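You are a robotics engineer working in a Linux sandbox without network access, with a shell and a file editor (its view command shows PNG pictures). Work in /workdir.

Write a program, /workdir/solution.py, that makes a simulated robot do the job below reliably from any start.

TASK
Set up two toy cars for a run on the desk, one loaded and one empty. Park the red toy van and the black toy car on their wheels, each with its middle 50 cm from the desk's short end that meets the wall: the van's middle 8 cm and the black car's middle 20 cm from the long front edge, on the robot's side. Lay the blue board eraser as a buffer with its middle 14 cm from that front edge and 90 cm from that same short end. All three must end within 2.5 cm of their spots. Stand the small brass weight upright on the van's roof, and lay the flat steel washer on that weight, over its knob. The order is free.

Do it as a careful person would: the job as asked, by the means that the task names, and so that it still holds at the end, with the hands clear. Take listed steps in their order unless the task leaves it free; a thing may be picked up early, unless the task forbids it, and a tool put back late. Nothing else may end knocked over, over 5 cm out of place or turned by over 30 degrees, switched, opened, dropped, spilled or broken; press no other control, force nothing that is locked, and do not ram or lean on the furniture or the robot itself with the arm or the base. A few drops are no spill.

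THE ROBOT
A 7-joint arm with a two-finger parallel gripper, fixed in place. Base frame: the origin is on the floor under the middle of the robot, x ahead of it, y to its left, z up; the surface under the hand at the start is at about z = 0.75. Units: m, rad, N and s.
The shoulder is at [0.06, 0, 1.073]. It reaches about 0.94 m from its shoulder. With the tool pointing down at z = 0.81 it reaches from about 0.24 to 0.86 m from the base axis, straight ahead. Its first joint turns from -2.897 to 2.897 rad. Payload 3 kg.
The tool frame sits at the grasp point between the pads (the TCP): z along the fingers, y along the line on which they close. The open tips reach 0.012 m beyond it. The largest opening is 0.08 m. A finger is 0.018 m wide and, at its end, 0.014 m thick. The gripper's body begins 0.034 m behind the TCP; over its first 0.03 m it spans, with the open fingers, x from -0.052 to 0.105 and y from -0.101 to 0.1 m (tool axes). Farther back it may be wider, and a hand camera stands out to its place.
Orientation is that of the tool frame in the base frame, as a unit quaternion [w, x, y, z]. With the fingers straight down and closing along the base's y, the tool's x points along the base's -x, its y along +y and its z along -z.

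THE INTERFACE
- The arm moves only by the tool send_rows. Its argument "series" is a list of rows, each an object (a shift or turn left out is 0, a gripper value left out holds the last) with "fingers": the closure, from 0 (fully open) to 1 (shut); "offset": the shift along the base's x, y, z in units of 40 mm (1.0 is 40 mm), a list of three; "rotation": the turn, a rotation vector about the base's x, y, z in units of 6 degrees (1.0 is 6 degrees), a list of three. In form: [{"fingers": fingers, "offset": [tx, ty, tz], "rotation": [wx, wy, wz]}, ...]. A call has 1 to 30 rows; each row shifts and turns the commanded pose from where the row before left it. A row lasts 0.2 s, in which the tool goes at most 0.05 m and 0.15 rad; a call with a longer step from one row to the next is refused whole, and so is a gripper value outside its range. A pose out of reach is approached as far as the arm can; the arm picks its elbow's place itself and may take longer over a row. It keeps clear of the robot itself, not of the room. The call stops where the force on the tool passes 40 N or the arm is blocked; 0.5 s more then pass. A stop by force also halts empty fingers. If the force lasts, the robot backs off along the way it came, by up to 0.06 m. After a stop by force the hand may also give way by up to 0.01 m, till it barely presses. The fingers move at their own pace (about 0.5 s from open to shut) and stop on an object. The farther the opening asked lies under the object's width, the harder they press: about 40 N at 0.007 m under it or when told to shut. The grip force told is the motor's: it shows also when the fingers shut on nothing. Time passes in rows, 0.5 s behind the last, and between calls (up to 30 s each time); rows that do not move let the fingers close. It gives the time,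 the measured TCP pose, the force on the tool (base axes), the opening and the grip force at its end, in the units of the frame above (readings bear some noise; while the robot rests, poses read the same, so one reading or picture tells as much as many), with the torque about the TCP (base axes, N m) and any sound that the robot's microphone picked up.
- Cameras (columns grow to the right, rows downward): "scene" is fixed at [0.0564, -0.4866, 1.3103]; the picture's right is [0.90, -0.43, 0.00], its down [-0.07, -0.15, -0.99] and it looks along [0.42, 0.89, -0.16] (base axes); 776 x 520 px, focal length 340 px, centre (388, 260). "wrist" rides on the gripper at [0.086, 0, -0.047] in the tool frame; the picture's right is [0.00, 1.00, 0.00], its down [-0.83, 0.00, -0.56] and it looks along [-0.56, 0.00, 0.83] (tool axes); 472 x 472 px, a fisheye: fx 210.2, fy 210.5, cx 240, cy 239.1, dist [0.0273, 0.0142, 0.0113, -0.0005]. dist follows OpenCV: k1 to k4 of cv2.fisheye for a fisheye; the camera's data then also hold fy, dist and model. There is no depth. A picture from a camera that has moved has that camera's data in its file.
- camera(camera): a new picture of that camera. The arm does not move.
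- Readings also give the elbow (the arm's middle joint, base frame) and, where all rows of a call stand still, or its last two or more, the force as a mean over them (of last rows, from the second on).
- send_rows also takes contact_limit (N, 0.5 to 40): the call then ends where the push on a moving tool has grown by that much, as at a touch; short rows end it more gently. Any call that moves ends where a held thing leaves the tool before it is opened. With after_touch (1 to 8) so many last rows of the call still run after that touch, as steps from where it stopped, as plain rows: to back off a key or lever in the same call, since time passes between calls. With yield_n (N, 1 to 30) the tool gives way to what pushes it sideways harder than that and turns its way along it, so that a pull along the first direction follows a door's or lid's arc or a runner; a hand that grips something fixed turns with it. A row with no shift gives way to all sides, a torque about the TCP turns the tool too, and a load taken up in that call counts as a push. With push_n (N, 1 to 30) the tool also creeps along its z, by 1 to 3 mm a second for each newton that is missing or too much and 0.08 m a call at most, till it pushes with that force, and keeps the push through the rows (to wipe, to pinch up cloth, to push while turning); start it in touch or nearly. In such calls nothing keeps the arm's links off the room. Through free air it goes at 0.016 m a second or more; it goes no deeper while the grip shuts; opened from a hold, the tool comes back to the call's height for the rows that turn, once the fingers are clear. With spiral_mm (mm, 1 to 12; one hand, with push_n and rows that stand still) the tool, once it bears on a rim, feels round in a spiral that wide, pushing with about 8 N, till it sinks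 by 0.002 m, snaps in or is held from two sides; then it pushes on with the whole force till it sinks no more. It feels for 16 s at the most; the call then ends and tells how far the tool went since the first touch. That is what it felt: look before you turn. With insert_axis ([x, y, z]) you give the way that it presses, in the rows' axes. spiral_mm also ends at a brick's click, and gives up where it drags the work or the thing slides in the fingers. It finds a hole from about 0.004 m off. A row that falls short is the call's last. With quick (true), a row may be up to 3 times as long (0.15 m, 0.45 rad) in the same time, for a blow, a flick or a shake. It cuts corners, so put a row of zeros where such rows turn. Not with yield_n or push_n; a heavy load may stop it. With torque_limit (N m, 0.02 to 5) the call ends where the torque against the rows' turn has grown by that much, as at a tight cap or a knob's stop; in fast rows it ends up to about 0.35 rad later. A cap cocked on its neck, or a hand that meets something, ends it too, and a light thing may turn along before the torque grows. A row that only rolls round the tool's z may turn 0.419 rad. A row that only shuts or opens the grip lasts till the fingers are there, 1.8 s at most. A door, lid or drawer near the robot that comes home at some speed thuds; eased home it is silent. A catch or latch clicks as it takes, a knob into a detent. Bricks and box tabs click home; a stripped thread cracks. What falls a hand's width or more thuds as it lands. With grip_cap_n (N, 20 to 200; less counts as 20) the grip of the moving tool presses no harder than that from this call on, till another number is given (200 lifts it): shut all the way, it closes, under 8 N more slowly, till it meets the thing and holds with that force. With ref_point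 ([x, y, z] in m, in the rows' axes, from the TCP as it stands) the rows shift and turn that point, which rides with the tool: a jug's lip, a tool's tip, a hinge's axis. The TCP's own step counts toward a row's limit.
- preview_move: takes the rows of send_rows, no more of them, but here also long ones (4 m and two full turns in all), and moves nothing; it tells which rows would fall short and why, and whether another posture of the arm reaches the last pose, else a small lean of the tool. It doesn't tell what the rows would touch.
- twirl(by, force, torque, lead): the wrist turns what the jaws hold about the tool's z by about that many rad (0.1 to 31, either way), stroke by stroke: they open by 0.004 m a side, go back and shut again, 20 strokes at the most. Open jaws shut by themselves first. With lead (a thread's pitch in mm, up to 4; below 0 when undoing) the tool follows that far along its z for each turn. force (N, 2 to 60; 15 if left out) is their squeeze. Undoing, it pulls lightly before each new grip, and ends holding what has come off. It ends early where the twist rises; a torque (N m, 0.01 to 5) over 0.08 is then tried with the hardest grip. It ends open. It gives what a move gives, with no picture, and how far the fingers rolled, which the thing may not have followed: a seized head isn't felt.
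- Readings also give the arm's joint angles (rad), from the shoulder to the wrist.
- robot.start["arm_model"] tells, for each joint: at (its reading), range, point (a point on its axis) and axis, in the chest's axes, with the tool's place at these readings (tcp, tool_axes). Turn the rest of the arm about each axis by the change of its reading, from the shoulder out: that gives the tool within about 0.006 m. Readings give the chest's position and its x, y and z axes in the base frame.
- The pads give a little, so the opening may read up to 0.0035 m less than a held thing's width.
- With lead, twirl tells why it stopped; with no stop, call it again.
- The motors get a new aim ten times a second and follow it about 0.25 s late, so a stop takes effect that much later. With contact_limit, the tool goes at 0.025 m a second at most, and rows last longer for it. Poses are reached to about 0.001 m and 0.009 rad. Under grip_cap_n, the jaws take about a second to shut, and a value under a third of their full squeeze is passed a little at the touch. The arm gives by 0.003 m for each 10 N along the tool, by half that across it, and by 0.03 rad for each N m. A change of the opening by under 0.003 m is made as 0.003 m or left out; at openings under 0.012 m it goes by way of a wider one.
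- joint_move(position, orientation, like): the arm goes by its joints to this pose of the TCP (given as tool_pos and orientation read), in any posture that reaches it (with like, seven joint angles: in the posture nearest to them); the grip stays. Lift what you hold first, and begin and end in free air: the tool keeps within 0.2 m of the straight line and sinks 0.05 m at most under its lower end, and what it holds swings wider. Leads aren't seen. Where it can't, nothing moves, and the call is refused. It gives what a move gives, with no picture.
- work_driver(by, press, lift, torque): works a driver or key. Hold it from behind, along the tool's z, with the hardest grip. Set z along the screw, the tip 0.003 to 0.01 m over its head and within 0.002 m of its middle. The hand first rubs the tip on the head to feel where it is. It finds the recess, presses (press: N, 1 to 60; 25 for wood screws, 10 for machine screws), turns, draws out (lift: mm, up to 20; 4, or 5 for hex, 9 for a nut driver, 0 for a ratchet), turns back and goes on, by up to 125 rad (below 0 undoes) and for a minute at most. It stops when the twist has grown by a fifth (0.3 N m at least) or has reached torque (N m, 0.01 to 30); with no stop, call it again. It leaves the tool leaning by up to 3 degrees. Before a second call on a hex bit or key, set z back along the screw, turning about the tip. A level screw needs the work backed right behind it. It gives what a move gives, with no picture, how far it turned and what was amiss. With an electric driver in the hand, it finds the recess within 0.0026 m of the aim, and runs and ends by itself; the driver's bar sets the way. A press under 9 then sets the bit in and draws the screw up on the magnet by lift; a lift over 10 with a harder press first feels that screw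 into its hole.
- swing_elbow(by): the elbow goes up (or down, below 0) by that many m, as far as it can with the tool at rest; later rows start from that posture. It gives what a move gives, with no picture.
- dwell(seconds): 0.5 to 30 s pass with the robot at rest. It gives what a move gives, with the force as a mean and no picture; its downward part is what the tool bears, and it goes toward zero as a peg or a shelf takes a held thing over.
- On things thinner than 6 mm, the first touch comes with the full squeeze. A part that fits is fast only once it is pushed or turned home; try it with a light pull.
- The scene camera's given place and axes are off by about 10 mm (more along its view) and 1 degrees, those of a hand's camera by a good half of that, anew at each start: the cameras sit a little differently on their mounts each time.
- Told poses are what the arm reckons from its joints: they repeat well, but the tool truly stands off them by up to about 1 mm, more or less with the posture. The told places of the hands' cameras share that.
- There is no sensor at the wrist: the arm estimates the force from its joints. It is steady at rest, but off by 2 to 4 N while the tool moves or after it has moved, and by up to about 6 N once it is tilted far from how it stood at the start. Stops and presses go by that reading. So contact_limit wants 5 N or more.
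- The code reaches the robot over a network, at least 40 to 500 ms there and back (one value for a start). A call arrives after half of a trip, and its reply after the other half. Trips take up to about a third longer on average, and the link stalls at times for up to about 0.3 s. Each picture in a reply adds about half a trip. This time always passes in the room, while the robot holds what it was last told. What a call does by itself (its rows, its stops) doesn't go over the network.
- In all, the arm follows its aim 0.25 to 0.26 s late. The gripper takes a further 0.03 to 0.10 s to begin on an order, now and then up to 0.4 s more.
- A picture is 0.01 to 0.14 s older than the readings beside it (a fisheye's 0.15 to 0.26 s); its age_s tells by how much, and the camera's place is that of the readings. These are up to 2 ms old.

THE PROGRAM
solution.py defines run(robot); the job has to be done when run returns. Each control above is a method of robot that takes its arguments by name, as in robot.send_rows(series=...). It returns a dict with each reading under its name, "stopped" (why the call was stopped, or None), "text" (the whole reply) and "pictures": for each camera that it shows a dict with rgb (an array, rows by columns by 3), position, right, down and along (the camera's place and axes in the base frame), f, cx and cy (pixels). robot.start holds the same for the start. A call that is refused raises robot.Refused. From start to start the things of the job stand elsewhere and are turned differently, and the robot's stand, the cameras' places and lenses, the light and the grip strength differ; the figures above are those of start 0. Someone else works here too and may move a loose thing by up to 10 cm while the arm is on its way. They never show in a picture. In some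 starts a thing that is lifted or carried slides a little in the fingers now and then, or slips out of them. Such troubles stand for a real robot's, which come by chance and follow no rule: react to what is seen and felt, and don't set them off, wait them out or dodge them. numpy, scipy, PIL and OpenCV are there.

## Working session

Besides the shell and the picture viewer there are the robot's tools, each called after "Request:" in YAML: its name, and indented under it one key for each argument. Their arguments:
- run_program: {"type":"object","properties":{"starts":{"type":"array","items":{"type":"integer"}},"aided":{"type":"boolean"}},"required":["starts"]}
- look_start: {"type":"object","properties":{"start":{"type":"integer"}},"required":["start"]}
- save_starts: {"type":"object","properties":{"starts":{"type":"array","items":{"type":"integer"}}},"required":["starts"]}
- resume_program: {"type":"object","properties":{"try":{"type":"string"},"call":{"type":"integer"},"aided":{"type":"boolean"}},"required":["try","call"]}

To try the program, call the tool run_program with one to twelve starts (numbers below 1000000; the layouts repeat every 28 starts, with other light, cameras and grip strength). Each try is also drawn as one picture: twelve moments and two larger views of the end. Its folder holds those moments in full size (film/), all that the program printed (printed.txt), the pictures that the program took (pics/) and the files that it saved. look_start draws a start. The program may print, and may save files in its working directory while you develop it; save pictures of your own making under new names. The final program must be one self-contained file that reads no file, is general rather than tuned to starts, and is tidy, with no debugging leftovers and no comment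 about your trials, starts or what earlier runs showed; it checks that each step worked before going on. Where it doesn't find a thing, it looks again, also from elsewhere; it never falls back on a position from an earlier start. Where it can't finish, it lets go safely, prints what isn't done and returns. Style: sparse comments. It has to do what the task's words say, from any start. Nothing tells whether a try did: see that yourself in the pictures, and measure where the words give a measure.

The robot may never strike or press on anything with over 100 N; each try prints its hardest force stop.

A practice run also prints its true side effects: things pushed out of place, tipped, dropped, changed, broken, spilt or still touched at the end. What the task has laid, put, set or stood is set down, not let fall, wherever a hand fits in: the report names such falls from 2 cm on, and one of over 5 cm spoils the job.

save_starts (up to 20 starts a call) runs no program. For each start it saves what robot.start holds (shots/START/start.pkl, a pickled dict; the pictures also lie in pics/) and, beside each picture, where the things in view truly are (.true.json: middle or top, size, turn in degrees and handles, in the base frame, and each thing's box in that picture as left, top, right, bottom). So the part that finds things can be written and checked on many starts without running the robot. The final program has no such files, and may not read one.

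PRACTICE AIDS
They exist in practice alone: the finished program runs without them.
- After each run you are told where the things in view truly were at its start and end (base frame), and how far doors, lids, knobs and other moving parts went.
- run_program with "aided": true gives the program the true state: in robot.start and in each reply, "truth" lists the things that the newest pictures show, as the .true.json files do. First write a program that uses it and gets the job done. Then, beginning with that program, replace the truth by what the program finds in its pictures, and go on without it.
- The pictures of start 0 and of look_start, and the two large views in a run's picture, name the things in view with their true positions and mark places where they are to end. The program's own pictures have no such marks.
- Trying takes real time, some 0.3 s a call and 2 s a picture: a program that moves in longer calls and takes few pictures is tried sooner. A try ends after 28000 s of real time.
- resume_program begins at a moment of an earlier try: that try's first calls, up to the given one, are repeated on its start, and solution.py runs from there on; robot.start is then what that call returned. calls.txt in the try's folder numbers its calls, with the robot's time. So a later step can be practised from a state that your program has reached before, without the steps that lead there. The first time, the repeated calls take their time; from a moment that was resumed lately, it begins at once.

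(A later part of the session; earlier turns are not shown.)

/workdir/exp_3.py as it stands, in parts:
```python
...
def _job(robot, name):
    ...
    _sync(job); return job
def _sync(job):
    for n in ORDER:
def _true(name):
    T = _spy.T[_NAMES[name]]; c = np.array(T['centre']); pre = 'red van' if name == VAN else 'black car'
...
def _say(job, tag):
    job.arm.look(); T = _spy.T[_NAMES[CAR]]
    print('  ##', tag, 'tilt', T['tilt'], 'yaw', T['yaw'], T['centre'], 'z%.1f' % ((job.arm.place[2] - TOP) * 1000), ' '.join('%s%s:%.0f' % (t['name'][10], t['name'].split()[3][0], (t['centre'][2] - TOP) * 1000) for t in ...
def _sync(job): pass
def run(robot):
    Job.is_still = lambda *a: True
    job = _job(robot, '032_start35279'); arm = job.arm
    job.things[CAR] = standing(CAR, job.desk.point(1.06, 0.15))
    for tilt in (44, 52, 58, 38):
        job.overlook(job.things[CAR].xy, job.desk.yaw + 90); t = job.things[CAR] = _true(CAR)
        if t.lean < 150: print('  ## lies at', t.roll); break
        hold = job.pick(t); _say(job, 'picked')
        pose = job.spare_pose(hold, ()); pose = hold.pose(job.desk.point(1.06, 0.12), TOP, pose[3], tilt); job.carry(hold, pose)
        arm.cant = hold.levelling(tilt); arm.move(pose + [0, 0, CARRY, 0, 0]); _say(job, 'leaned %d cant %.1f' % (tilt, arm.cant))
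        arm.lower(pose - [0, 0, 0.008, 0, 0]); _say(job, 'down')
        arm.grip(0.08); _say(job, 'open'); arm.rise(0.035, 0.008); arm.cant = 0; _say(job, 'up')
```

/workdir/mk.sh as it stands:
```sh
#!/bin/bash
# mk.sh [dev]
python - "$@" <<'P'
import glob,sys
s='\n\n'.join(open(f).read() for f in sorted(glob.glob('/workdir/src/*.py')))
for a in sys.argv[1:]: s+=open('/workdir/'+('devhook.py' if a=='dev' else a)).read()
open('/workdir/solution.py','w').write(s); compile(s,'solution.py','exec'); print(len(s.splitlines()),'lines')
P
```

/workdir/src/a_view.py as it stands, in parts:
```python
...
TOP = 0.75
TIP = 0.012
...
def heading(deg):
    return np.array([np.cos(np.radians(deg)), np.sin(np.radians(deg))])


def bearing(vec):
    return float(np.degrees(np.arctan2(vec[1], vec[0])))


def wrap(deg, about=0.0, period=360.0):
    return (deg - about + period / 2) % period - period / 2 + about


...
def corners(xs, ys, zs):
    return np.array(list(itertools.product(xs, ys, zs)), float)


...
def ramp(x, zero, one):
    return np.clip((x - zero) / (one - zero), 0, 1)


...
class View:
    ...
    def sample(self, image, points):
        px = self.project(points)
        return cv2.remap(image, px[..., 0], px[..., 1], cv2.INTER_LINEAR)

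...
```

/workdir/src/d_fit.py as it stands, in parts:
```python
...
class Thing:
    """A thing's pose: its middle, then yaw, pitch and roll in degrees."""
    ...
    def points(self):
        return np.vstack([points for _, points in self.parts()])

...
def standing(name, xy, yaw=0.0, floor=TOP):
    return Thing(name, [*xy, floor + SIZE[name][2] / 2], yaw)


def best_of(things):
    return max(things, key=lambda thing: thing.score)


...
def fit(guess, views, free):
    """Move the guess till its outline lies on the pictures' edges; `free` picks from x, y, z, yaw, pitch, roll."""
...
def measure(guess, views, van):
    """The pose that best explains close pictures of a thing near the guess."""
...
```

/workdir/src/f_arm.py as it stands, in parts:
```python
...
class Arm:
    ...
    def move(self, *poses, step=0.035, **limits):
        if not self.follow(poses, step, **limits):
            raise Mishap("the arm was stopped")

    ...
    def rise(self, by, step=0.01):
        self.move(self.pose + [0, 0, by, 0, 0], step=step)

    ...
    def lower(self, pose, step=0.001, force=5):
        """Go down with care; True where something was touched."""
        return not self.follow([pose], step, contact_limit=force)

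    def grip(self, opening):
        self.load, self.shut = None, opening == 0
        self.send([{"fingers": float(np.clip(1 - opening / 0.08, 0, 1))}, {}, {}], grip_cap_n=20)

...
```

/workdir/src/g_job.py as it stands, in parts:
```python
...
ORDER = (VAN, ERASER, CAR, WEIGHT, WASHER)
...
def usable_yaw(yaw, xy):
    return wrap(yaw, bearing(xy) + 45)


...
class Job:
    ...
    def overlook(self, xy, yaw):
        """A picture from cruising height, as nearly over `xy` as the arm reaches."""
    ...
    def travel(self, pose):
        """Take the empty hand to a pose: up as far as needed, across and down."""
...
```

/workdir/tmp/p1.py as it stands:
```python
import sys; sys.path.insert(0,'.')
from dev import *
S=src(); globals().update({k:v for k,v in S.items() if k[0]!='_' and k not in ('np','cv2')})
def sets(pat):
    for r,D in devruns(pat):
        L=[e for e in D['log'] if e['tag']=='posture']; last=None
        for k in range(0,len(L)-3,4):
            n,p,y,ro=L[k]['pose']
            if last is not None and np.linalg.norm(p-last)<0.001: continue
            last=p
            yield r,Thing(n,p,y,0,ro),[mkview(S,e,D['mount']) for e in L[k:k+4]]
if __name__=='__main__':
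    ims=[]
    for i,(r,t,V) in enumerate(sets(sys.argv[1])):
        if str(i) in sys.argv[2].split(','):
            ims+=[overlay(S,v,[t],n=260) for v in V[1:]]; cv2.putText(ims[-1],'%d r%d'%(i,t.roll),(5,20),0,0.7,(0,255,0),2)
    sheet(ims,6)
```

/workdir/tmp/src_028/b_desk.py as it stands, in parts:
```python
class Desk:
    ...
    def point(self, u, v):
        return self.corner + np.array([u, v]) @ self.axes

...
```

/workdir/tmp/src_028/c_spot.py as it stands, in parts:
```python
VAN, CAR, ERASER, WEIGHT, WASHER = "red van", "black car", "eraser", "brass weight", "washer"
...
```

```bash
cd /workdir && python - <<'P'
s=open('exp_3.py').read()
s=s.replace("def _sync(job):\n    for n in ORDER:\n","")
open('exp_3.py','w').write(s)
P
./mk.sh exp_3.py dev; sed -n 90,110p runs/032_start35279/calls.txt; cat runs/032_start35279/out.txt | head -60
```

```text
1460 lines
90 192.6 s send_rows
91 196.1 s send_rows
92 197.6 s send_rows
93 198.9 s send_rows
94 200.8 s send_rows
95 202.1 s send_rows
96 204.6 s send_rows
97 207.3 s send_rows
98 208.3 s swing_elbow
99 208.5 s camera
100 209.8 s send_rows
101 211.5 s send_rows
102 212.6 s swing_elbow
103 215.4 s send_rows
104 215.7 s camera
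105 216.9 s send_rows
106 221.2 s send_rows
107 222.3 s send_rows
108 222.5 s camera
109 224.4 s send_rows
110 228.7 s send_rows
  #46-46 t70 p13 search red van -> red van(0.5316 0.0874 0.7620 y45 l0 s0.56)[err [ 0.6  0.4 -2. ] y-0 tl0] |  w0.0799 
  #46-46 t70 p13 search eraser -> eraser(0.3712 0.3876 0.7640 y45 l0 s0.68)[err [ 0.2 -2.4  0. ] y-0 tl0] |  w0.0799 
  #46-46 t70 p13 search black car -> black car(0.7570 0.2805 0.7600 y-23 l0 s0.61)[err [-0.  -2.5 -2. ] y-6 tl0] |  w0.0799 
  #46-46 t70 p13 search brass weight -> brass weight(0.4657 0.2784 0.7583 y-45 l0 s0.74)[err [-0.3 -0.6  0.3] y0 tl0] |  w0.0799 
  #46-46 t70 p13 search washer -> washer(0.5222 0.2557 0.7512 y-45 l0 s0.75)[err [ 0.2 -0.3  0.2] y-0 tl0] |  w0.0799 
  #0-46 t70 p13 learn_desk  -> None |  w0.0799 
  #52-52 t111 p14 sight black car -> black car(0.7561 0.2831 0.7600 y-17 l0 s0.59)[err [-0.9  0.1 -2. ] y-0 tl0] |  w0.0799 
  #52-59 t124 p15 pick black car -> [0.0082 0.     0.0054] | [  0.764    0.2807   0.7654 -17.1356   0.2607] w0.0292 17N
      route (0.97 0.39 h12 y-17) (0.97 0.39 h10 y-47) (1.01 0.38 h9 y-47) (1.04 0.36 h9 y-47) (1.05 0.33 h9 y-47) (1.05 0.29 h9 y-47) (1.05 0.26 h9 y-45) maxlift 12 n0
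  #59-61 t132 p15 carry black car -> None | [  0.7298   0.1322   0.7822 -45.178    0.044 ] w0.0292 16N
      touch#62 ['set_down'] z15.6 [-0.3, 0.6, 0.8]
  #62-66 t144 p15 release black car -> None | [  0.7305   0.132    0.8003 -45.1777   0.4674] w0.0799 
  #59-66 t144 p15 put_aside black car -> None |  w0.0799 
  ## black car at [1.04  0.261] yaw -45 roll 0
  #80-87 t183 p20 pick black car -> [0.001  0.     0.0099] | [  0.7228   0.1356   0.7694  45.0428 -25.0069] w0.0751 17N
      route (1.04 0.26 h12 y45) (1.04 0.25 h12 y45) (1.05 0.23 h9 y45) (1.06 0.20 h9 y45) (1.06 0.19 h9 y45) (1.06 0.16 h9 y45) (1.06 0.15 h9 y45) maxlift 12 n0
  #87-89 t189 p20 carry black car -> None | [  0.6592   0.0449   0.787   45.0428 -25.0069] w0.0751 16N
      touch#91 ['set_down'] z21.7 [0.2, -0.3, 0.7]
  #91-95 t202 p20 release black car -> None | [ 0.6592  0.0448  0.8062 44.8504 52.1961] w0.0799 
  ## black car at [1.062 0.17 ] yaw -34 roll 180
  #111-118 t239 p25 pick black car -> [-0.0004  0.      0.0085] | [  0.6744   0.0561   0.7668  55.8168 -20.1439] w0.0749 16N
      route (1.06 0.17 h12 y56) (1.06 0.17 h12 y56) (1.06 0.17 h12 y56) (1.06 0.17 h12 y51) (1.06 0.17 h12 y51) (1.06 0.18 h12 y46) (1.06 0.18 h12 y45) maxlift 12 n0
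  #118-120 t243 p25 carry black car -> None | [  0.679    0.064    0.7893  45.1971 -20.1766] w0.0749 16N
      touch#123 ['set_down'] z21.7 [-0.3, -0.1, 0.1]
  #123-127 t258 p25 release black car -> None | [ 0.6787  0.0645  0.806  45.1402 45.5266] w0.0799 
  #118-127 t258 p25 put_aside black car -> None |  w0.0799 
  ## black car at [1.058 0.156] yaw -43 roll 180
  #143-150 t296 p30 pick black car -> [-0.0002  0.      0.008 ] | [  0.6612   0.0487   0.7665  47.0944 -19.9686] w0.0747 16N
      route (1.06 0.15 h12 y47) (1.06 0.15 h12 y47) (1.06 0.15 h12 y47) (1.06 0.15 h12 y47) (1.06 0.15 h12 y47) (1.06 0.15 h12 y47) (1.06 0.16 h12 y45) maxlift 12 n0
  #150-152 t300 p30 carry black car -> None | [  0.6638   0.0497   0.7888  44.7833 -19.7628] w0.0747 16N
      touch#154 ['set_down'] z21.1 [-0.4, -0.6, 0.5]
  #154-158 t313 p30 release black car -> None | [ 0.6643  0.0502  0.806  44.5961 45.6771] w0.0799 
  #150-158 t313 p30 put_aside black car -> None |  w0.0799 
  ## black car at [1.059 0.135] yaw -43 roll 180
  #174-182 t354 p35 pick black car -> [-0.0008 -0.      0.0086] | [  0.6462   0.0336   0.7668  46.9238 -20.075 ] w0.0749 16N
      route (1.06 0.13 h12 y47) (1.06 0.13 h12 y47) (1.06 0.13 h12 y47) (1.06 0.14 h12 y47) (1.06 0.14 h12 y47) (1.06 0.14 h12 y47) (1.06 0.15 h12 y45) maxlift 12 n0
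  #182-184 t358 p35 carry black car -> None | [  0.6572   0.0435   0.7899  45.1233 -20.0033] w0.0749 16N
  #186-190 t371 p35 release black car -> None | [ 0.6574  0.0433  0.8044 44.6169 45.1205] w0.0799 
  #182-190 t371 p35 put_aside black car -> None |  w0.0799 
  ## black car at [1.06  0.126] yaw -43 roll 180
  #206-214 t410 p40 pick black car -> [-0.0006  0.      0.0079] | [  0.6409   0.0265   0.7662  47.0009 -20.1254] w0.0749 16N
      route (1.06 0.12 h12 y47) (1.06 0.12 h12 y47) (1.06 0.13 h12 y47) (1.06 0.13 h12 y47) (1.06 0.14 h12 y47) (1.06 0.14 h12 y47) (1.06 0.15 h12 y45) maxlift 12 n0
  #214-216 t414 p40 carry black car -> None | [  0.657    0.0426   0.7894  44.968  -20.097 ] w0.0749 17N
  #218-222 t427 p40 release black car -> None | [ 0.6564  0.0424  0.8056 44.8296 45.3331] w0.0799 
  #214-222 t427 p40 put_aside black car -> None |  w0.0799 
  ## black car at [1.06  0.124] yaw -44 roll 180
  #238-246 t466 p45 pick black car -> [-0.0005 -0.      0.0075] | [  0.6395   0.0263   0.7659  45.9644 -19.6921] w0.0751 16N
      route (1.06 0.12 h12 y46) (1.06 0.12 h12 y46) (1.06 0.12 h12 y46) (1.06 0.13 h12 y46) (1.06 0.14 h12 y46) (1.06 0.14 h12 y46) (1.06 0.15 h12 y45) maxlift 12 n0
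  #246-248 t470 p45 carry black car -> None | [  0.6565   0.0427   0.789   44.9912 -19.7843] w0.0751 16N
      touch#250 ['set_down'] z20.9 [-1.1, -1.3, 0.2]
  #250-254 t483 p45 release black car -> None | [ 0.6571  0.043   0.8054 44.5368 46.1361] w0.0799 
  #246-254 t483 p45 put_aside black car -> None |  w0.0799 
  ## black car at [1.06  0.124] yaw -43 roll 180
  #270-277 t521 p50 pick black car -> [-0.0003 -0.      0.008 ] | [  0.6396   0.0262   0.7664  46.724  -19.9546] w0.0751 16N
      route (1.06 0.12 h12 y47) (1.06 0.12 h12 y47) (1.06 0.12 h12 y47) (1.06 0.13 h12 y47) (1.06 0.14 h12 y47) (1.06 0.14 h12 y47) (1.06 0.15 h12 y45) maxlift 12 n0
  #277-279 t525 p50 carry black car -> None | [  0.6573   0.043    0.7893  45.2583 -19.5431] w0.0751 16N
      touch#281 ['set_down'] z21.0 [-0.1, -0.6, 0.1]
  #281-285 t538 p50 release black car -> None | [ 0.6568  0.0428  0.8056 45.2447 45.8365] w0.0799 
  #277-285 t538 p50 put_aside black car -> None |  w0.0799 
  ## black car at [1.06  0.124] yaw -43 roll 180
```

Request:
resume_program:
  try: "032_start35279"
  call: 99
  aided: true

```text
start 35279: the program ran to its end; ended at 362 s after 102 calls; force stops 0; side effects: black car tipped; picture: runs/034_start35279/film.png
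truly, at the start (base frame, m): red toy van middle [0.531, 0.087, 0.764], turned 45.0 degrees; oak desk middle [0.717, 0.313, 0.375], turned 45.0 degrees; black toy car middle [0.757, 0.283, 0.762], turned -17.0 degrees; board eraser middle [0.371, 0.39, 0.764], turned 45.0 degrees; twenty gram weight middle [0.466, 0.279, 0.758], turned -139.0 degrees; washer middle [0.522, 0.256, 0.751], turned 81.0 degrees; microphone mute key middle [0.504, 0.44, 0.925], slid to -0.0 (shut 0.0, open 0.002); microphone head middle [0.504, 0.44, 0.87], turned to -0.0 degrees (shut 0.0, open 35.0); kit leaflet middle [0.407, 0.563, 0.751], its own corners [[0.418, 0.473, 0.75], [0.496, 0.543, 0.751], [0.397, 0.653, 0.75], [0.319, 0.583, 0.75]], 100% lying open; desk microphone middle [0.504, 0.44, 0.8], turned 45.0 degrees
truly, at the end (base frame, m): red toy van middle [0.531, 0.087, 0.764], turned 45.0 degrees; oak desk middle [0.717, 0.313, 0.375], turned 45.0 degrees; black toy car middle [0.63, 0.016, 0.757], turned -43.0 degrees; board eraser middle [0.371, 0.39, 0.764], turned 45.0 degrees; twenty gram weight middle [0.466, 0.279, 0.758], turned -139.0 degrees; washer middle [0.522, 0.256, 0.751], turned 81.0 degrees; black car rear right wheel middle [0.622, 0.038, 0.766], turned to 8.8 degrees (shut 0.0, open 360.0); black car rear left wheel middle [0.609, 0.023, 0.768], turned to 9.4 degrees (shut 0.0, open 360.0); black car front right wheel middle [0.655, 0.007, 0.757], turned to 5.2 degrees (shut 0.0, open 360.0); black car front left wheel middle [0.642, -0.008, 0.759], turned to 1.7 degrees (shut 0.0, open 360.0); red van front right wheel middle [0.555, 0.096, 0.756], turned to 0.0 degrees (shut 0.0, open 360.0); red van rear right wheel middle [0.522, 0.064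, 0.756], turned to 0.0 degrees (shut 0.0, open 360.0); soft measuring tape middle [0.776, -0.133, 0.757], its own corners [[0.75, -0.154, 0.751], [0.978, -0.337, 0.75], [0.991, -0.327, 0.75], [0.75, -0.154, 0.767]], 57% lying open; portable drive middle [0.671, 0.265, 0.761], turned 124.0 degrees; blue toy car middle [0.614, 0.349, 0.762], turned -56.0 degrees; thread middle [0.937, -0.122, 0.748]
truly, parts that move: microphone mute key slides from 0 (shut) to 2 (open) mm: -0 at the start, -0 to -0 on the way, -0 at the end; microphone head turns from 0 (shut) to 35 (open) degrees: -0 at the start, -0 to -0 on the way, -0 at the end; black car rear right wheel turns from 0 (shut) to 360 (open) degrees: 9.2 at the start, 8.8 to 9.2 on the way, 8.8 at the end; black car rear left wheel turns from 0 (shut) to 360 (open) degrees: 9.6 at the start, 9.4 to 9.6 on the way, 9.4 at the end; black car front right wheel turns from 0 (shut) to 360 (open) degrees: 5.3 at the start, 5.2 to 5.4 on the way, 5.2 at the end; black car front left wheel turns from 0 (shut) to 360 (open) degrees: 1.9 at the start, 1.7 to 1.9 on the way, 1.7 at the end; red van front right wheel turns from 0 (shut) to 360 (open) degrees: 0 at the start, 0 to 0 on the way, 0 at the end; red van rear right wheel turns from 0 (shut) to 360 (open) degrees: 0 at the start, 0 to 0 on the way, 0 at the end
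 t362 calls 102 pics 30 cpu 2
```

```bash
cd /workdir && grep -v route runs/034_start35279/out.txt
```

```text
  #11-19 t237 p4 pick black car -> [-0.0003 -0.      0.0072] | [  0.6742   0.0569   0.7657  55.9246 -20.1455] w0.0749 16N
  ## picked tilt 167 yaw -35.0 [0.675, 0.06, 0.757] z15.7 fl:9 fr:7 rl:18 rr:16
  #20-22 t242 p5 carry black car -> None | [  0.6422   0.0283   0.7881  45.106  -19.9241] w0.0749 16N
  ## leaned 44 cant -5.8 tilt 111 yaw -57.0 [0.636, 0.024, 0.778] z34.9 fl:40 fr:21 rl:39 rr:21
      touch#25 [] z20.7 [0.7, -1.2, 0.3]
  ## down tilt 111 yaw -57.0 [0.637, 0.024, 0.764] z20.7 fl:26 fr:7 rl:25 rr:7
  ## open tilt 167 yaw -46.0 [0.628, 0.016, 0.757] z20.7 fl:9 fr:7 rl:18 rr:16
  ## up tilt 167 yaw -46.0 [0.628, 0.016, 0.757] z55.3 fl:9 fr:7 rl:18 rr:16
  #34-43 t274 p11 pick black car -> [-0.0001 -0.      0.008 ] | [  0.6259   0.0142   0.7665  44.3393 -19.8047] w0.0749 17N
  ## picked tilt 167 yaw -46.0 [0.628, 0.017, 0.757] z16.5 fl:9 fr:7 rl:18 rr:16
  #44-46 t278 p12 carry black car -> None | [  0.6437   0.0289   0.7891  44.8128 -19.9529] w0.0749 16N
  ## leaned 52 cant -3.8 tilt 103 yaw -57.0 [0.637, 0.024, 0.777] z34.0 fl:38 fr:19 rl:38 rr:18
      touch#49 [] z20.5 [-0.3, -1.1, 0.3]
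  ## down tilt 103 yaw -57.0 [0.638, 0.024, 0.764] z20.5 fl:26 fr:6 rl:26 rr:6
  ## open tilt 167 yaw -44.0 [0.627, 0.013, 0.757] z20.5 fl:9 fr:7 rl:18 rr:16
  ## up tilt 167 yaw -44.0 [0.627, 0.013, 0.757] z55.5 fl:9 fr:7 rl:18 rr:16
  #58-67 t310 p18 pick black car -> [0.0003 0.     0.0075] | [  0.6258   0.011    0.7662  45.8893 -20.1582] w0.0751 16N
  ## picked tilt 167 yaw -44.0 [0.627, 0.013, 0.757] z16.2 fl:9 fr:7 rl:18 rr:16
  #68-70 t315 p19 carry black car -> None | [  0.6439   0.03     0.789   44.9758 -19.9928] w0.0751 16N
  ## leaned 58 cant -2.8 tilt 96 yaw -57.0 [0.637, 0.024, 0.778] z32.3 fl:39 fr:18 rl:38 rr:18
      touch#73 [] z20.3 [-0.7, 0.7, 2.5]
  ## down tilt 96 yaw -57.0 [0.637, 0.024, 0.766] z20.3 fl:26 fr:6 rl:27 rr:6
  ## open tilt 167 yaw -42.0 [0.626, 0.013, 0.757] z20.2 fl:9 fr:7 rl:18 rr:16
  ## up tilt 167 yaw -42.0 [0.626, 0.013, 0.757] z55.3 fl:9 fr:7 rl:18 rr:16
  #82-91 t347 p25 pick black car -> [-0.0002  0.      0.0085] | [  0.6243   0.0103   0.7669  48.1119 -20.1226] w0.0751 17N
  ## picked tilt 167 yaw -42.0 [0.626, 0.013, 0.757] z16.9 fl:9 fr:7 rl:18 rr:16
  #92-94 t351 p26 carry black car -> None | [  0.6423   0.0287   0.79    44.5754 -20.0161] w0.0751 16N
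  ## leaned 38 cant -6.9 tilt 117 yaw -56.0 [0.638, 0.024, 0.778] z36.2 fl:40 fr:22 rl:40 rr:22
      touch#97 [] z21.3 [0.4, 0.0, 0.4]
  ## down tilt 117 yaw -56.0 [0.638, 0.024, 0.763] z21.3 fl:25 fr:7 rl:25 rr:7
  ## open tilt 167 yaw -43.0 [0.63, 0.016, 0.757] z21.4 fl:9 fr:7 rl:18 rr:16
  ## up tilt 167 yaw -43.0 [0.63, 0.016, 0.757] z56.4 fl:9 fr:7 rl:18 rr:16
```

```bash
cd /workdir && python - <<'P'
s=open('exp_3.py').read()
s=s[:s.index('def run(robot):')]+'''
def run(robot):
    Job.is_still = lambda *a: True
    job = _job(robot, '032_start35279'); arm = job.arm
    job.things[CAR] = standing(CAR, job.desk.point(1.06, 0.15))
    job.overlook(job.things[CAR].xy, job.desk.yaw + 90); t = job.things[CAR] = _true(CAR)
    high = t.axes[:, 0] * np.sign(t.axes[2, 0]); away = heading(bearing(high))
    axle = t.place + 0.023 * high - 0.005 * t.axes[:, 2]
    print('  ## axle', axle)
    pose = np.r_[axle[:2], axle[2] - 0.004 + TIP, usable_yaw(wrap(t.yaw, job.desk.yaw + 90, 180), t.xy), 0]
    job.travel(pose + [0, 0, 0.03, 0, 0]); arm.grip(0.046); arm.lower(pose, 0.004, 7); arm.grip(0); _say(job, 'gripped %.4f' % arm.opening)
    for k in range(1, 4):
        arm.move(pose + np.r_[-0.006 * k * away, 0.02 * k, 0, 0], step=0.004); _say(job, 'up')
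    touched = arm.lower(arm.pose - [0, 0, 0.03, 0, 0], 0.001); _say(job, 'touch %s %s' % (touched, arm.reading['wrist_force']))
    top = arm.pose.copy()
    for a in (10, 20, 30, 45, 60, 75):
        s, c = heading(a)[::-1]
        arm.move(top + np.r_[-0.061 * s * away, 0.061 * (c - 1), 0, 0], step=0.003); _say(job, 'arc %d %s' % (a, arm.reading['wrist_force']))
    arm.lower(arm.pose - [0, 0, 0.03, 0, 0], 0.001); _say(job, 'down')
    arm.grip(0.045); arm.rise(0.04); _say(job, 'free')
'''
open('exp_4.py','w').write(s)
P
./mk.sh exp_4.py dev
```

```text
1468 lines
```

Request:
resume_program:
  try: "032_start35279"
  call: 99
  aided: true

```text
start 35279: the program ran to its end; ended at 275 s after 45 calls; force stops 0; side effects: black car tipped; picture: runs/035_start35279/film.png
truly, at the start (base frame, m): red toy van middle [0.531, 0.087, 0.764], turned 45.0 degrees; oak desk middle [0.717, 0.313, 0.375], turned 45.0 degrees; black toy car middle [0.757, 0.283, 0.762], turned -17.0 degrees; board eraser middle [0.371, 0.39, 0.764], turned 45.0 degrees; twenty gram weight middle [0.466, 0.279, 0.758], turned -139.0 degrees; washer middle [0.522, 0.256, 0.751], turned 81.0 degrees; microphone mute key middle [0.504, 0.44, 0.925], slid to -0.0 (shut 0.0, open 0.002); microphone head middle [0.504, 0.44, 0.87], turned to -0.0 degrees (shut 0.0, open 35.0); kit leaflet middle [0.407, 0.563, 0.751], its own corners [[0.418, 0.473, 0.75], [0.496, 0.543, 0.751], [0.397, 0.653, 0.75], [0.319, 0.583, 0.75]], 100% lying open; desk microphone middle [0.504, 0.44, 0.8], turned 45.0 degrees
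truly, at the end (base frame, m): red toy van middle [0.531, 0.087, 0.764], turned 45.0 degrees; oak desk middle [0.717, 0.313, 0.375], turned 45.0 degrees; black toy car middle [0.747, 0.015, 0.757], turned -34.0 degrees; board eraser middle [0.371, 0.39, 0.764], turned 45.0 degrees; twenty gram weight middle [0.466, 0.279, 0.758], turned -139.0 degrees; washer middle [0.522, 0.256, 0.751], turned 81.0 degrees; black car rear left wheel middle [0.725, 0.019, 0.768], turned to -7.8 degrees (shut 0.0, open 360.0); black car rear right wheel middle [0.736, 0.035, 0.766], turned to -42.1 degrees (shut 0.0, open 360.0); black car front left wheel middle [0.762, -0.007, 0.759], turned to -0.2 degrees (shut 0.0, open 360.0); black car front right wheel middle [0.773, 0.01, 0.757], turned to 3.2 degrees (shut 0.0, open 360.0); soft measuring tape middle [0.776, -0.133, 0.757], its own corners [[0.75, -0.154, 0.751], [0.978, -0.337, 0.75], [0.991, -0.327, 0.75], [0.75, -0.154, 0.767]], 57% lying open; portable drive middle [0.671, 0.265, 0.761], turned 124.0 degrees; clay tub middle [0.985, 0.066, 0.783], turned 45.0 degrees; thread middle [0.937, -0.122, 0.748]; white string middle [0.966, 0.194, 0.751]; clear wrapper middle [0.872, 0.329, 0.75], its own corners [[0.895, 0.282, 0.75], [0.924, 0.334, 0.75], [0.85, 0.375, 0.75], [0.821, 0.323, 0.75]], 100% lying open
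truly, parts that move: microphone mute key slides from 0 (shut) to 2 (open) mm: -0 at the start, -0 to -0 on the way, -0 at the end; microphone head turns from 0 (shut) to 35 (open) degrees: -0 at the start, -0 to -0 on the way, -0 at the end; black car rear right wheel turns from 0 (shut) to 360 (open) degrees: 9.2 at the start, -42.1 to 9.5 on the way, -42.1 at the end; black car rear left wheel turns from 0 (shut) to 360 (open) degrees: 9.6 at the start, -12.6 to 9.9 on the way, -7.8 at the end; black car front right wheel turns from 0 (shut) to 360 (open) degrees: 5.3 at the start, 3.2 to 5.4 on the way, 3.2 at the end; black car front left wheel turns from 0 (shut) to 360 (open) degrees: 1.9 at the start, -0.2 to 1.9 on the way, -0.2 at the end; red van front right wheel turns from 0 (shut) to 360 (open) degrees: 0 at the start, 0 to 0 on the way, 0 at the end; red van rear right wheel turns from 0 (shut) to 360 (open) degrees: 0 at the start, 0 to 0 on the way, 0 at the end
 t275 calls 45 pics 16 cpu 1
```

```bash
cd /workdir && grep -v route runs/035_start35279/out.txt
```

```text
  ## axle [0.65835331 0.07090284 0.76904572]
  ## gripped 0.0299 tilt 167 yaw -34.0 [0.676, 0.059, 0.757] z27.1 fl:9 fr:7 rl:18 rr:16
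  ## up tilt 167 yaw -34.0 [0.68, 0.055, 0.777] z47.1 fl:29 fr:27 rl:38 rr:36
  ## up tilt 167 yaw -34.0 [0.686, 0.052, 0.796] z66.5 fl:48 fr:46 rl:58 rr:55
  ## up tilt 167 yaw -34.0 [0.691, 0.049, 0.817] z87.1 fl:69 fr:67 rl:78 rr:76
  ## touch False [-1.2, 0.0, 0.0] tilt 167 yaw -34.0 [0.691, 0.049, 0.785] z55.6 fl:38 fr:35 rl:47 rr:45
  ## arc 10 [0.3, 0.8, -0.7] tilt 167 yaw -34.0 [0.7, 0.043, 0.784] z54.6 fl:36 fr:34 rl:46 rr:44
  ## arc 20 [-0.6, 0.5, -0.3] tilt 167 yaw -34.0 [0.708, 0.038, 0.782] z52.0 fl:34 fr:31 rl:43 rr:41
  ## arc 30 [-1.4, 0.7, -0.2] tilt 166 yaw -34.0 [0.717, 0.032, 0.777] z47.6 fl:29 fr:27 rl:39 rr:37
  ## arc 45 [0.4, -0.5, -1.3] tilt 166 yaw -34.0 [0.728, 0.026, 0.768] z38.2 fl:20 fr:18 rl:29 rr:27
  ## arc 60 [-0.6, 0.5, -0.1] tilt 173 yaw -33.0 [0.736, 0.019, 0.758] z25.8 fl:14 fr:12 rl:17 rr:14
  ## arc 75 [-4.6, 0.1, 13.3] tilt 167 yaw -33.0 [0.743, 0.017, 0.76] z17.6 fl:21 fr:21 rl:11 rr:10
      touch#41 [] z12.4 [-0.2, -0.6, -0.5]
  ## down tilt 167 yaw -33.0 [0.743, 0.017, 0.76] z12.4 fl:21 fr:21 rl:11 rr:10
  ## free tilt 167 yaw -34.0 [0.747, 0.015, 0.757] z53.1 fl:9 fr:7 rl:18 rr:16
```

```bash
cd /workdir && cp good_028.py solution.py && python - <<'P'
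import sys; sys.path.insert(0,'tmp'); sys.path.insert(0,'.')
from p1 import *
for i,(r,t,V) in enumerate(sets('03[0-2]*')): print(i,r,t.name,np.round(t.place,3),round(t.yaw),round(t.roll))
P
python tmp/p1.py '03[0-2]*' 0,1,2,3,4,5,6,7,8,9
```

```text
0 030_start33203 black car [0.77 0.17 0.76] -45 0
1 030_start33203 black car [0.7  0.1  0.76] -38 167
2 030_start33203 black car [0.67 0.05 0.76] -43 167
3 030_start33203 black car [0.65 0.04 0.76] -44 167
4 030_start33203 red van [0.58 0.17 0.76] 45 0
5 030_start33203 red van [0.68 0.1  0.76] 137 112
6 030_start33203 red van [0.35 0.36 0.76] -45 112
7 030_start33203 red van [0.33 0.34 0.76] 135 112
8 030_start33203 red van [0.31 0.34 0.76] -150 0
9 031_start16811 black car [0.8  0.2  0.76] -46 0
10 031_start16811 black car [0.22 0.58 0.76] -35 180
11 031_start16811 black car [0.22 0.58 0.76] -37 180
12 031_start16811 black car [0.2  0.57 0.76] -43 180
13 031_start16811 black car [0.19 0.56 0.76] -42 180
14 031_start16811 black car [0.19 0.56 0.76] -45 180
15 031_start16811 black car [0.19 0.56 0.76] -41 180
16 031_start16811 red van [0.6  0.15 0.76] 45 0
17 031_start16811 red van [0.21 0.62 0.76] 138 112
18 031_start16811 red van [0.21 0.61 0.76] 136 180
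19 031_start16811 red van [0.2  0.64 0.76] -48 112
20 031_start16811 red van [0.2  0.64 0.76] -40 0
21 031_start29053 black car [0.73 0.2  0.76] -45 0
22 031_start29053 black car [0.68 0.14 0.76] -32 180
23 031_start29053 black car [0.66 0.09 0.76] -40 180
24 031_start29053 black car [0.66 0.09 0.76] -42 180
25 031_start29053 black car [0.66 0.09 0.76] -43 180
26 031_start29053 black car [0.66 0.09 0.76] -42 180
27 031_start29053 red van [0.59 0.25 0.76] 45 0
28 031_start29053 red van [0.14 0.58 0.76] 135 112
29 031_start29053 red van [0.14 0.57 0.76] 135 180
30 031_start29053 red van [0.14 0.57 0.76] 136 -111
31 031_start29053 red van [0.13 0.57 0.76] 129 0
32 031_start34242 black car [0.69 0.17 0.76] -45 0
33 031_start34242 black car [0.69 0.1  0.76] -34 180
34 031_start34242 black car [0.69 0.08 0.76] -43 180
35 031_start34242 black car [0.68 0.07 0.76] -43 180
36 031_start34242 black car [0.67 0.06 0.76] -43 180
37 031_start34242 black car [0.67 0.06 0.76] -43 180
38 031_start34242 black car [0.68 0.05 0.76] -43 180
39 031_start34242 red van [0.55 0.18 0.76] 45 0
40 031_start34242 red van [0.3  0.33 0.76] 138 112
41 031_start34242 red van [0.3  0.33 0.76] -40 0
42 032_start35279 black car [0.72 0.14 0.76] -45 0
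43 032_start35279 black car [0.68 0.06 0.76] -34 180
44 032_start35279 black car [0.66 0.05 0.76] -43 180
45 032_start35279 black car [0.65 0.04 0.76] -43 180
46 032_start35279 black car [0.64 0.03 0.76] -43 180
47 032_start35279 black car [0.64 0.03 0.76] -44 180
48 032_start35279 black car [0.64 0.03 0.76] -43 180
49 032_start35279 black car [0.64 0.03 0.76] -42 180
50 032_start35279 black car [0.64 0.03 0.76] -44 180
```

View /workdir/tmp/w.png

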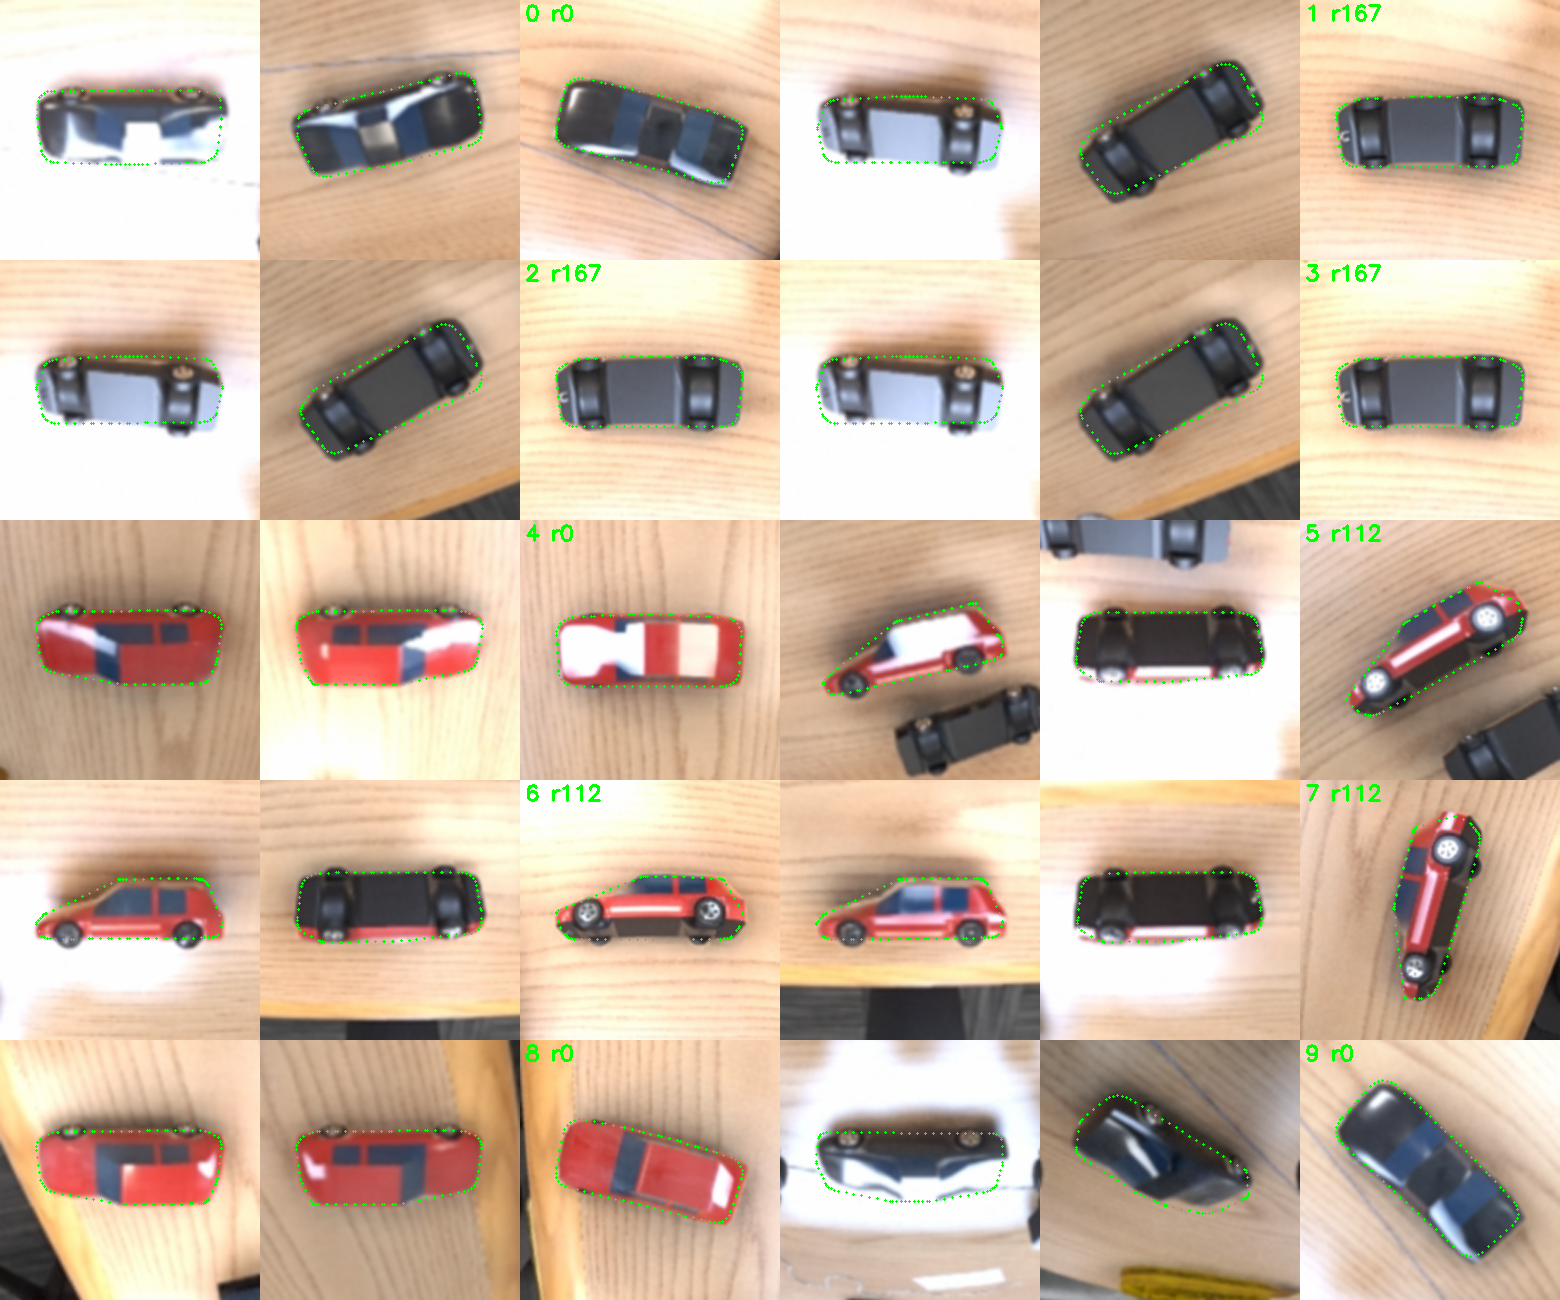

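```bash
cd /workdir && cat > tmp/p2.py <<'P'
import sys,time; sys.path.insert(0,'tmp'); sys.path.insert(0,'.')
from p1 import *
def toppled(name, xy, yaw, pitch, roll):
    depth = -Thing(name, np.zeros(3), yaw, pitch, roll).points()[:, 2].min()
    return Thing(name, [*xy, TOP + depth], yaw, pitch, roll)
rng=np.random.default_rng(0)
for i,(r,t,V) in enumerate(sets('03[0-2]*')):
    if i in (3,12,13,14,24,25,35,36,37,45,46,47,48,49): continue
    t0=time.time()
    g=measure(standing(t.name,t.xy+rng.normal(0,0.003,2),t.yaw+rng.normal(0,4)),V[3:],None)
    W=V[1:]
    H={'up':[standing(t.name,g.xy,g.yaw+a) for a in (0,180)]}
    H['side']=[toppled(t.name,g.xy,g.yaw+a,0,s*114) for a in (0,180) for s in (1,-1)]
    H['roof']=[toppled(t.name,g.xy,g.yaw+a,12*(t.name==CAR),180) for a in (0,180)]
    B={k:best_of(fit(h,W,(0,1,3)) for h in v) for k,v in H.items()}
    b=best_of(B.values())
    blue=[np.mean([v.sample(ramp(v.yellow,-0.35,-0.6).astype(np.float32)*v.clear,g.place+corners(s*np.linspace(0.011,0.018,4),[-0.005,0,0.005],[0.007])[None]@g.axes.T) for s in (1,-1)]) for v in V]
    print(i,t.name[:3],'roll %4.0f'%t.roll,'top %.2f'%g.score,' '.join('%s %.3f'%(k,x.score) for k,x in B.items()),'->',round(b.roll),'dz-axis %.0f'%np.degrees(np.arccos(np.clip(b.axes[:,2]@t.axes[:,2],-1,1))),np.round((b.place-t.place)*1000,1),'blue',np.round(blue,2),'%.1fs'%(time.time()-t0),flush=True)
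P
python tmp/p2.py
```

```text
0 bla roll    0 top 0.61 up 0.434 side 0.276 roof 0.332 -> 0 dz-axis 0 [-0.2  1.1  0. ] blue [0.34 0.16 0.28 0.18] 1.4s
1 bla roll  167 top 0.54 up 0.374 side 0.326 roof 0.452 -> 180 dz-axis 17 [0.2 0.2 2.4] blue [0.01 0.   0.   0.  ] 1.3s
2 bla roll  167 top 0.53 up 0.369 side 0.314 roof 0.458 -> 180 dz-axis 18 [1.1 0.3 2.4] blue [0. 0. 0. 0.] 1.4s
4 red roll    0 top 0.58 up 0.661 side 0.378 roof 0.390 -> 0 dz-axis 0 [ 0.3 -0.1  0. ] blue [0.   0.09 0.06 0.  ] 1.4s
5 red roll  112 top 0.38 up 0.275 side 0.404 roof 0.222 -> 114 dz-axis 2 [ 0.2 -0.5  0.2] blue [0.01 0.06 0.   0.  ] 1.4s
6 red roll  112 top 0.33 up 0.332 side 0.417 roof 0.282 -> 114 dz-axis 2 [-0.4  0.3  0.2] blue [0.   0.01 0.   0.  ] 1.4s
7 red roll  112 top 0.42 up 0.286 side 0.417 roof 0.255 -> 114 dz-axis 2 [ 0.6 -1.4  0.2] blue [0.   0.11 0.   0.  ] 1.3s
8 red roll    0 top 0.58 up 0.658 side 0.363 roof 0.392 -> 0 dz-axis 0 [0.4 0.4 0. ] blue [0.04 0.05 0.   0.02] 1.3s
9 bla roll    0 top 0.62 up 0.280 side 0.147 roof 0.211 -> 0 dz-axis 0 [-0.8  0.8  0. ] blue [0.22 0.   0.05 0.34] 1.5s
10 bla roll  180 top 0.53 up 0.297 side 0.190 roof 0.335 -> 180 dz-axis 12 [-0.3  1.7  2.4] blue [0.   0.05 0.   0.  ] 1.4s
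11 bla roll  180 top 0.53 up 0.285 side 0.193 roof 0.329 -> 180 dz-axis 12 [0.3 1.6 2.4] blue [0.   0.06 0.   0.  ] 1.4s
15 bla roll  180 top 0.53 up 0.267 side 0.184 roof 0.304 -> 180 dz-axis 12 [0.2 1.6 2.4] blue [0.   0.23 0.   0.  ] 1.3s
16 red roll    0 top 0.54 up 0.361 side 0.190 roof 0.204 -> 0 dz-axis 0 [0.3 0.4 0. ] blue [0.   0.   0.03 0.  ] 1.4s
17 red roll  112 top 0.37 up 0.284 side 0.421 roof 0.305 -> 114 dz-axis 3 [-0.6 -0.3  0.2] blue [0.01 0.18 0.   0.  ] 1.5s
18 red roll  180 top 0.46 up 0.251 side 0.275 roof 0.341 -> 180 dz-axis 0 [-0.7 -0.5 -0.5] blue [0. 0. 0. 0.] 1.4s
19 red roll  112 top 0.39 up 0.282 side 0.405 roof 0.279 -> 114 dz-axis 2 [0.1 1.  0.2] blue [0.  0.1 0.  0. ] 1.5s
20 red roll    0 top 0.53 up 0.417 side 0.199 roof 0.233 -> 0 dz-axis 0 [-0.1  0.7  0. ] blue [0.05 0.03 0.   0.05] 1.5s
21 bla roll    0 top 0.71 up 0.344 side 0.174 roof 0.290 -> 0 dz-axis 0 [-0.1  0.8  0. ] blue [0.25 0.02 0.01 0.19] 1.5s
22 bla roll  180 top 0.57 up 0.382 side 0.283 roof 0.413 -> 180 dz-axis 12 [0.8 1.1 2.4] blue [0. 0. 0. 0.] 1.5s
23 bla roll  180 top 0.56 up 0.255 side 0.219 roof 0.349 -> 180 dz-axis 12 [-1.1  0.6  2.4] blue [0. 0. 0. 0.] 1.4s
26 bla roll  180 top 0.56 up 0.296 side 0.172 roof 0.337 -> 180 dz-axis 12 [1.  1.  2.4] blue [0. 0. 0. 0.] 1.4s
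27 red roll    0 top 0.59 up 0.440 side 0.229 roof 0.232 -> 0 dz-axis 0 [0.1 0.4 0. ] blue [0.   0.   0.02 0.  ] 1.4s
28 red roll  112 top 0.39 up 0.297 side 0.445 roof 0.248 -> 114 dz-axis 2 [ 0.3 -0.7  0.2] blue [0.   0.18 0.   0.  ] 1.4s
29 red roll  180 top 0.48 up 0.305 side 0.254 roof 0.396 -> 180 dz-axis 0 [ 1.4 -0.8 -0.5] blue [0. 0. 0. 0.] 1.4s
30 red roll -111 top 0.41 up 0.288 side 0.455 roof 0.317 -> -114 dz-axis 3 [ 0.1  0.3 -0.8] blue [0.   0.   0.36 0.  ] 1.5s
31 red roll    0 top 0.48 up 0.397 side 0.209 roof 0.247 -> 0 dz-axis 0 [ 0.2 -0.   0. ] blue [0.02 0.12 0.02 0.02] 1.6s
32 bla roll    0 top 0.69 up 0.335 side 0.180 roof 0.294 -> 0 dz-axis 0 [0.3 0.3 0. ] blue [0.33 0.05 0.02 0.19] 1.4s
33 bla roll  180 top 0.58 up 0.386 side 0.257 roof 0.408 -> 180 dz-axis 12 [ 0.5 -0.1  2.4] blue [0.   0.01 0.   0.  ] 1.5s
34 bla roll  180 top 0.58 up 0.395 side 0.255 roof 0.407 -> 180 dz-axis 12 [ 0.7 -0.2  2.4] blue [0. 0. 0. 0.] 1.4s
38 bla roll  180 top 0.58 up 0.291 side 0.201 roof 0.342 -> 180 dz-axis 12 [-0.   0.6  2.4] blue [0. 0. 0. 0.] 1.5s
39 red roll    0 top 0.59 up 0.439 side 0.224 roof 0.236 -> 0 dz-axis 0 [-0.1 -0.2  0. ] blue [0.   0.   0.04 0.  ] 1.4s
40 red roll  112 top 0.43 up 0.273 side 0.358 roof 0.253 -> 114 dz-axis 2 [ 1.1 -0.5  0.2] blue [0.   0.19 0.01 0.  ] 1.4s
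41 red roll    0 top 0.57 up 0.460 side 0.275 roof 0.276 -> 0 dz-axis 0 [ 0.9 -0.1  0. ] blue [0.08 0.18 0.12 0.07] 1.4s
42 bla roll    0 top 0.72 up 0.333 side 0.183 roof 0.279 -> 0 dz-axis 0 [-0.5 -0.3  0. ] blue [0.32 0.05 0.02 0.19] 1.4s
43 bla roll  180 top 0.57 up 0.362 side 0.263 roof 0.388 -> 180 dz-axis 12 [-0.4  0.1  2.4] blue [0.   0.08 0.   0.  ] 1.6s
44 bla roll  180 top 0.59 up 0.234 side 0.197 roof 0.326 -> 180 dz-axis 12 [-0.7 -0.   2.4] blue [0.   0.09 0.   0.  ] 1.4s
50 bla roll  180 top 0.58 up 0.382 side 0.232 roof 0.405 -> 180 dz-axis 12 [-0.4  0.2  2.4] blue [0.   0.01 0.   0.  ] 1.4s
```

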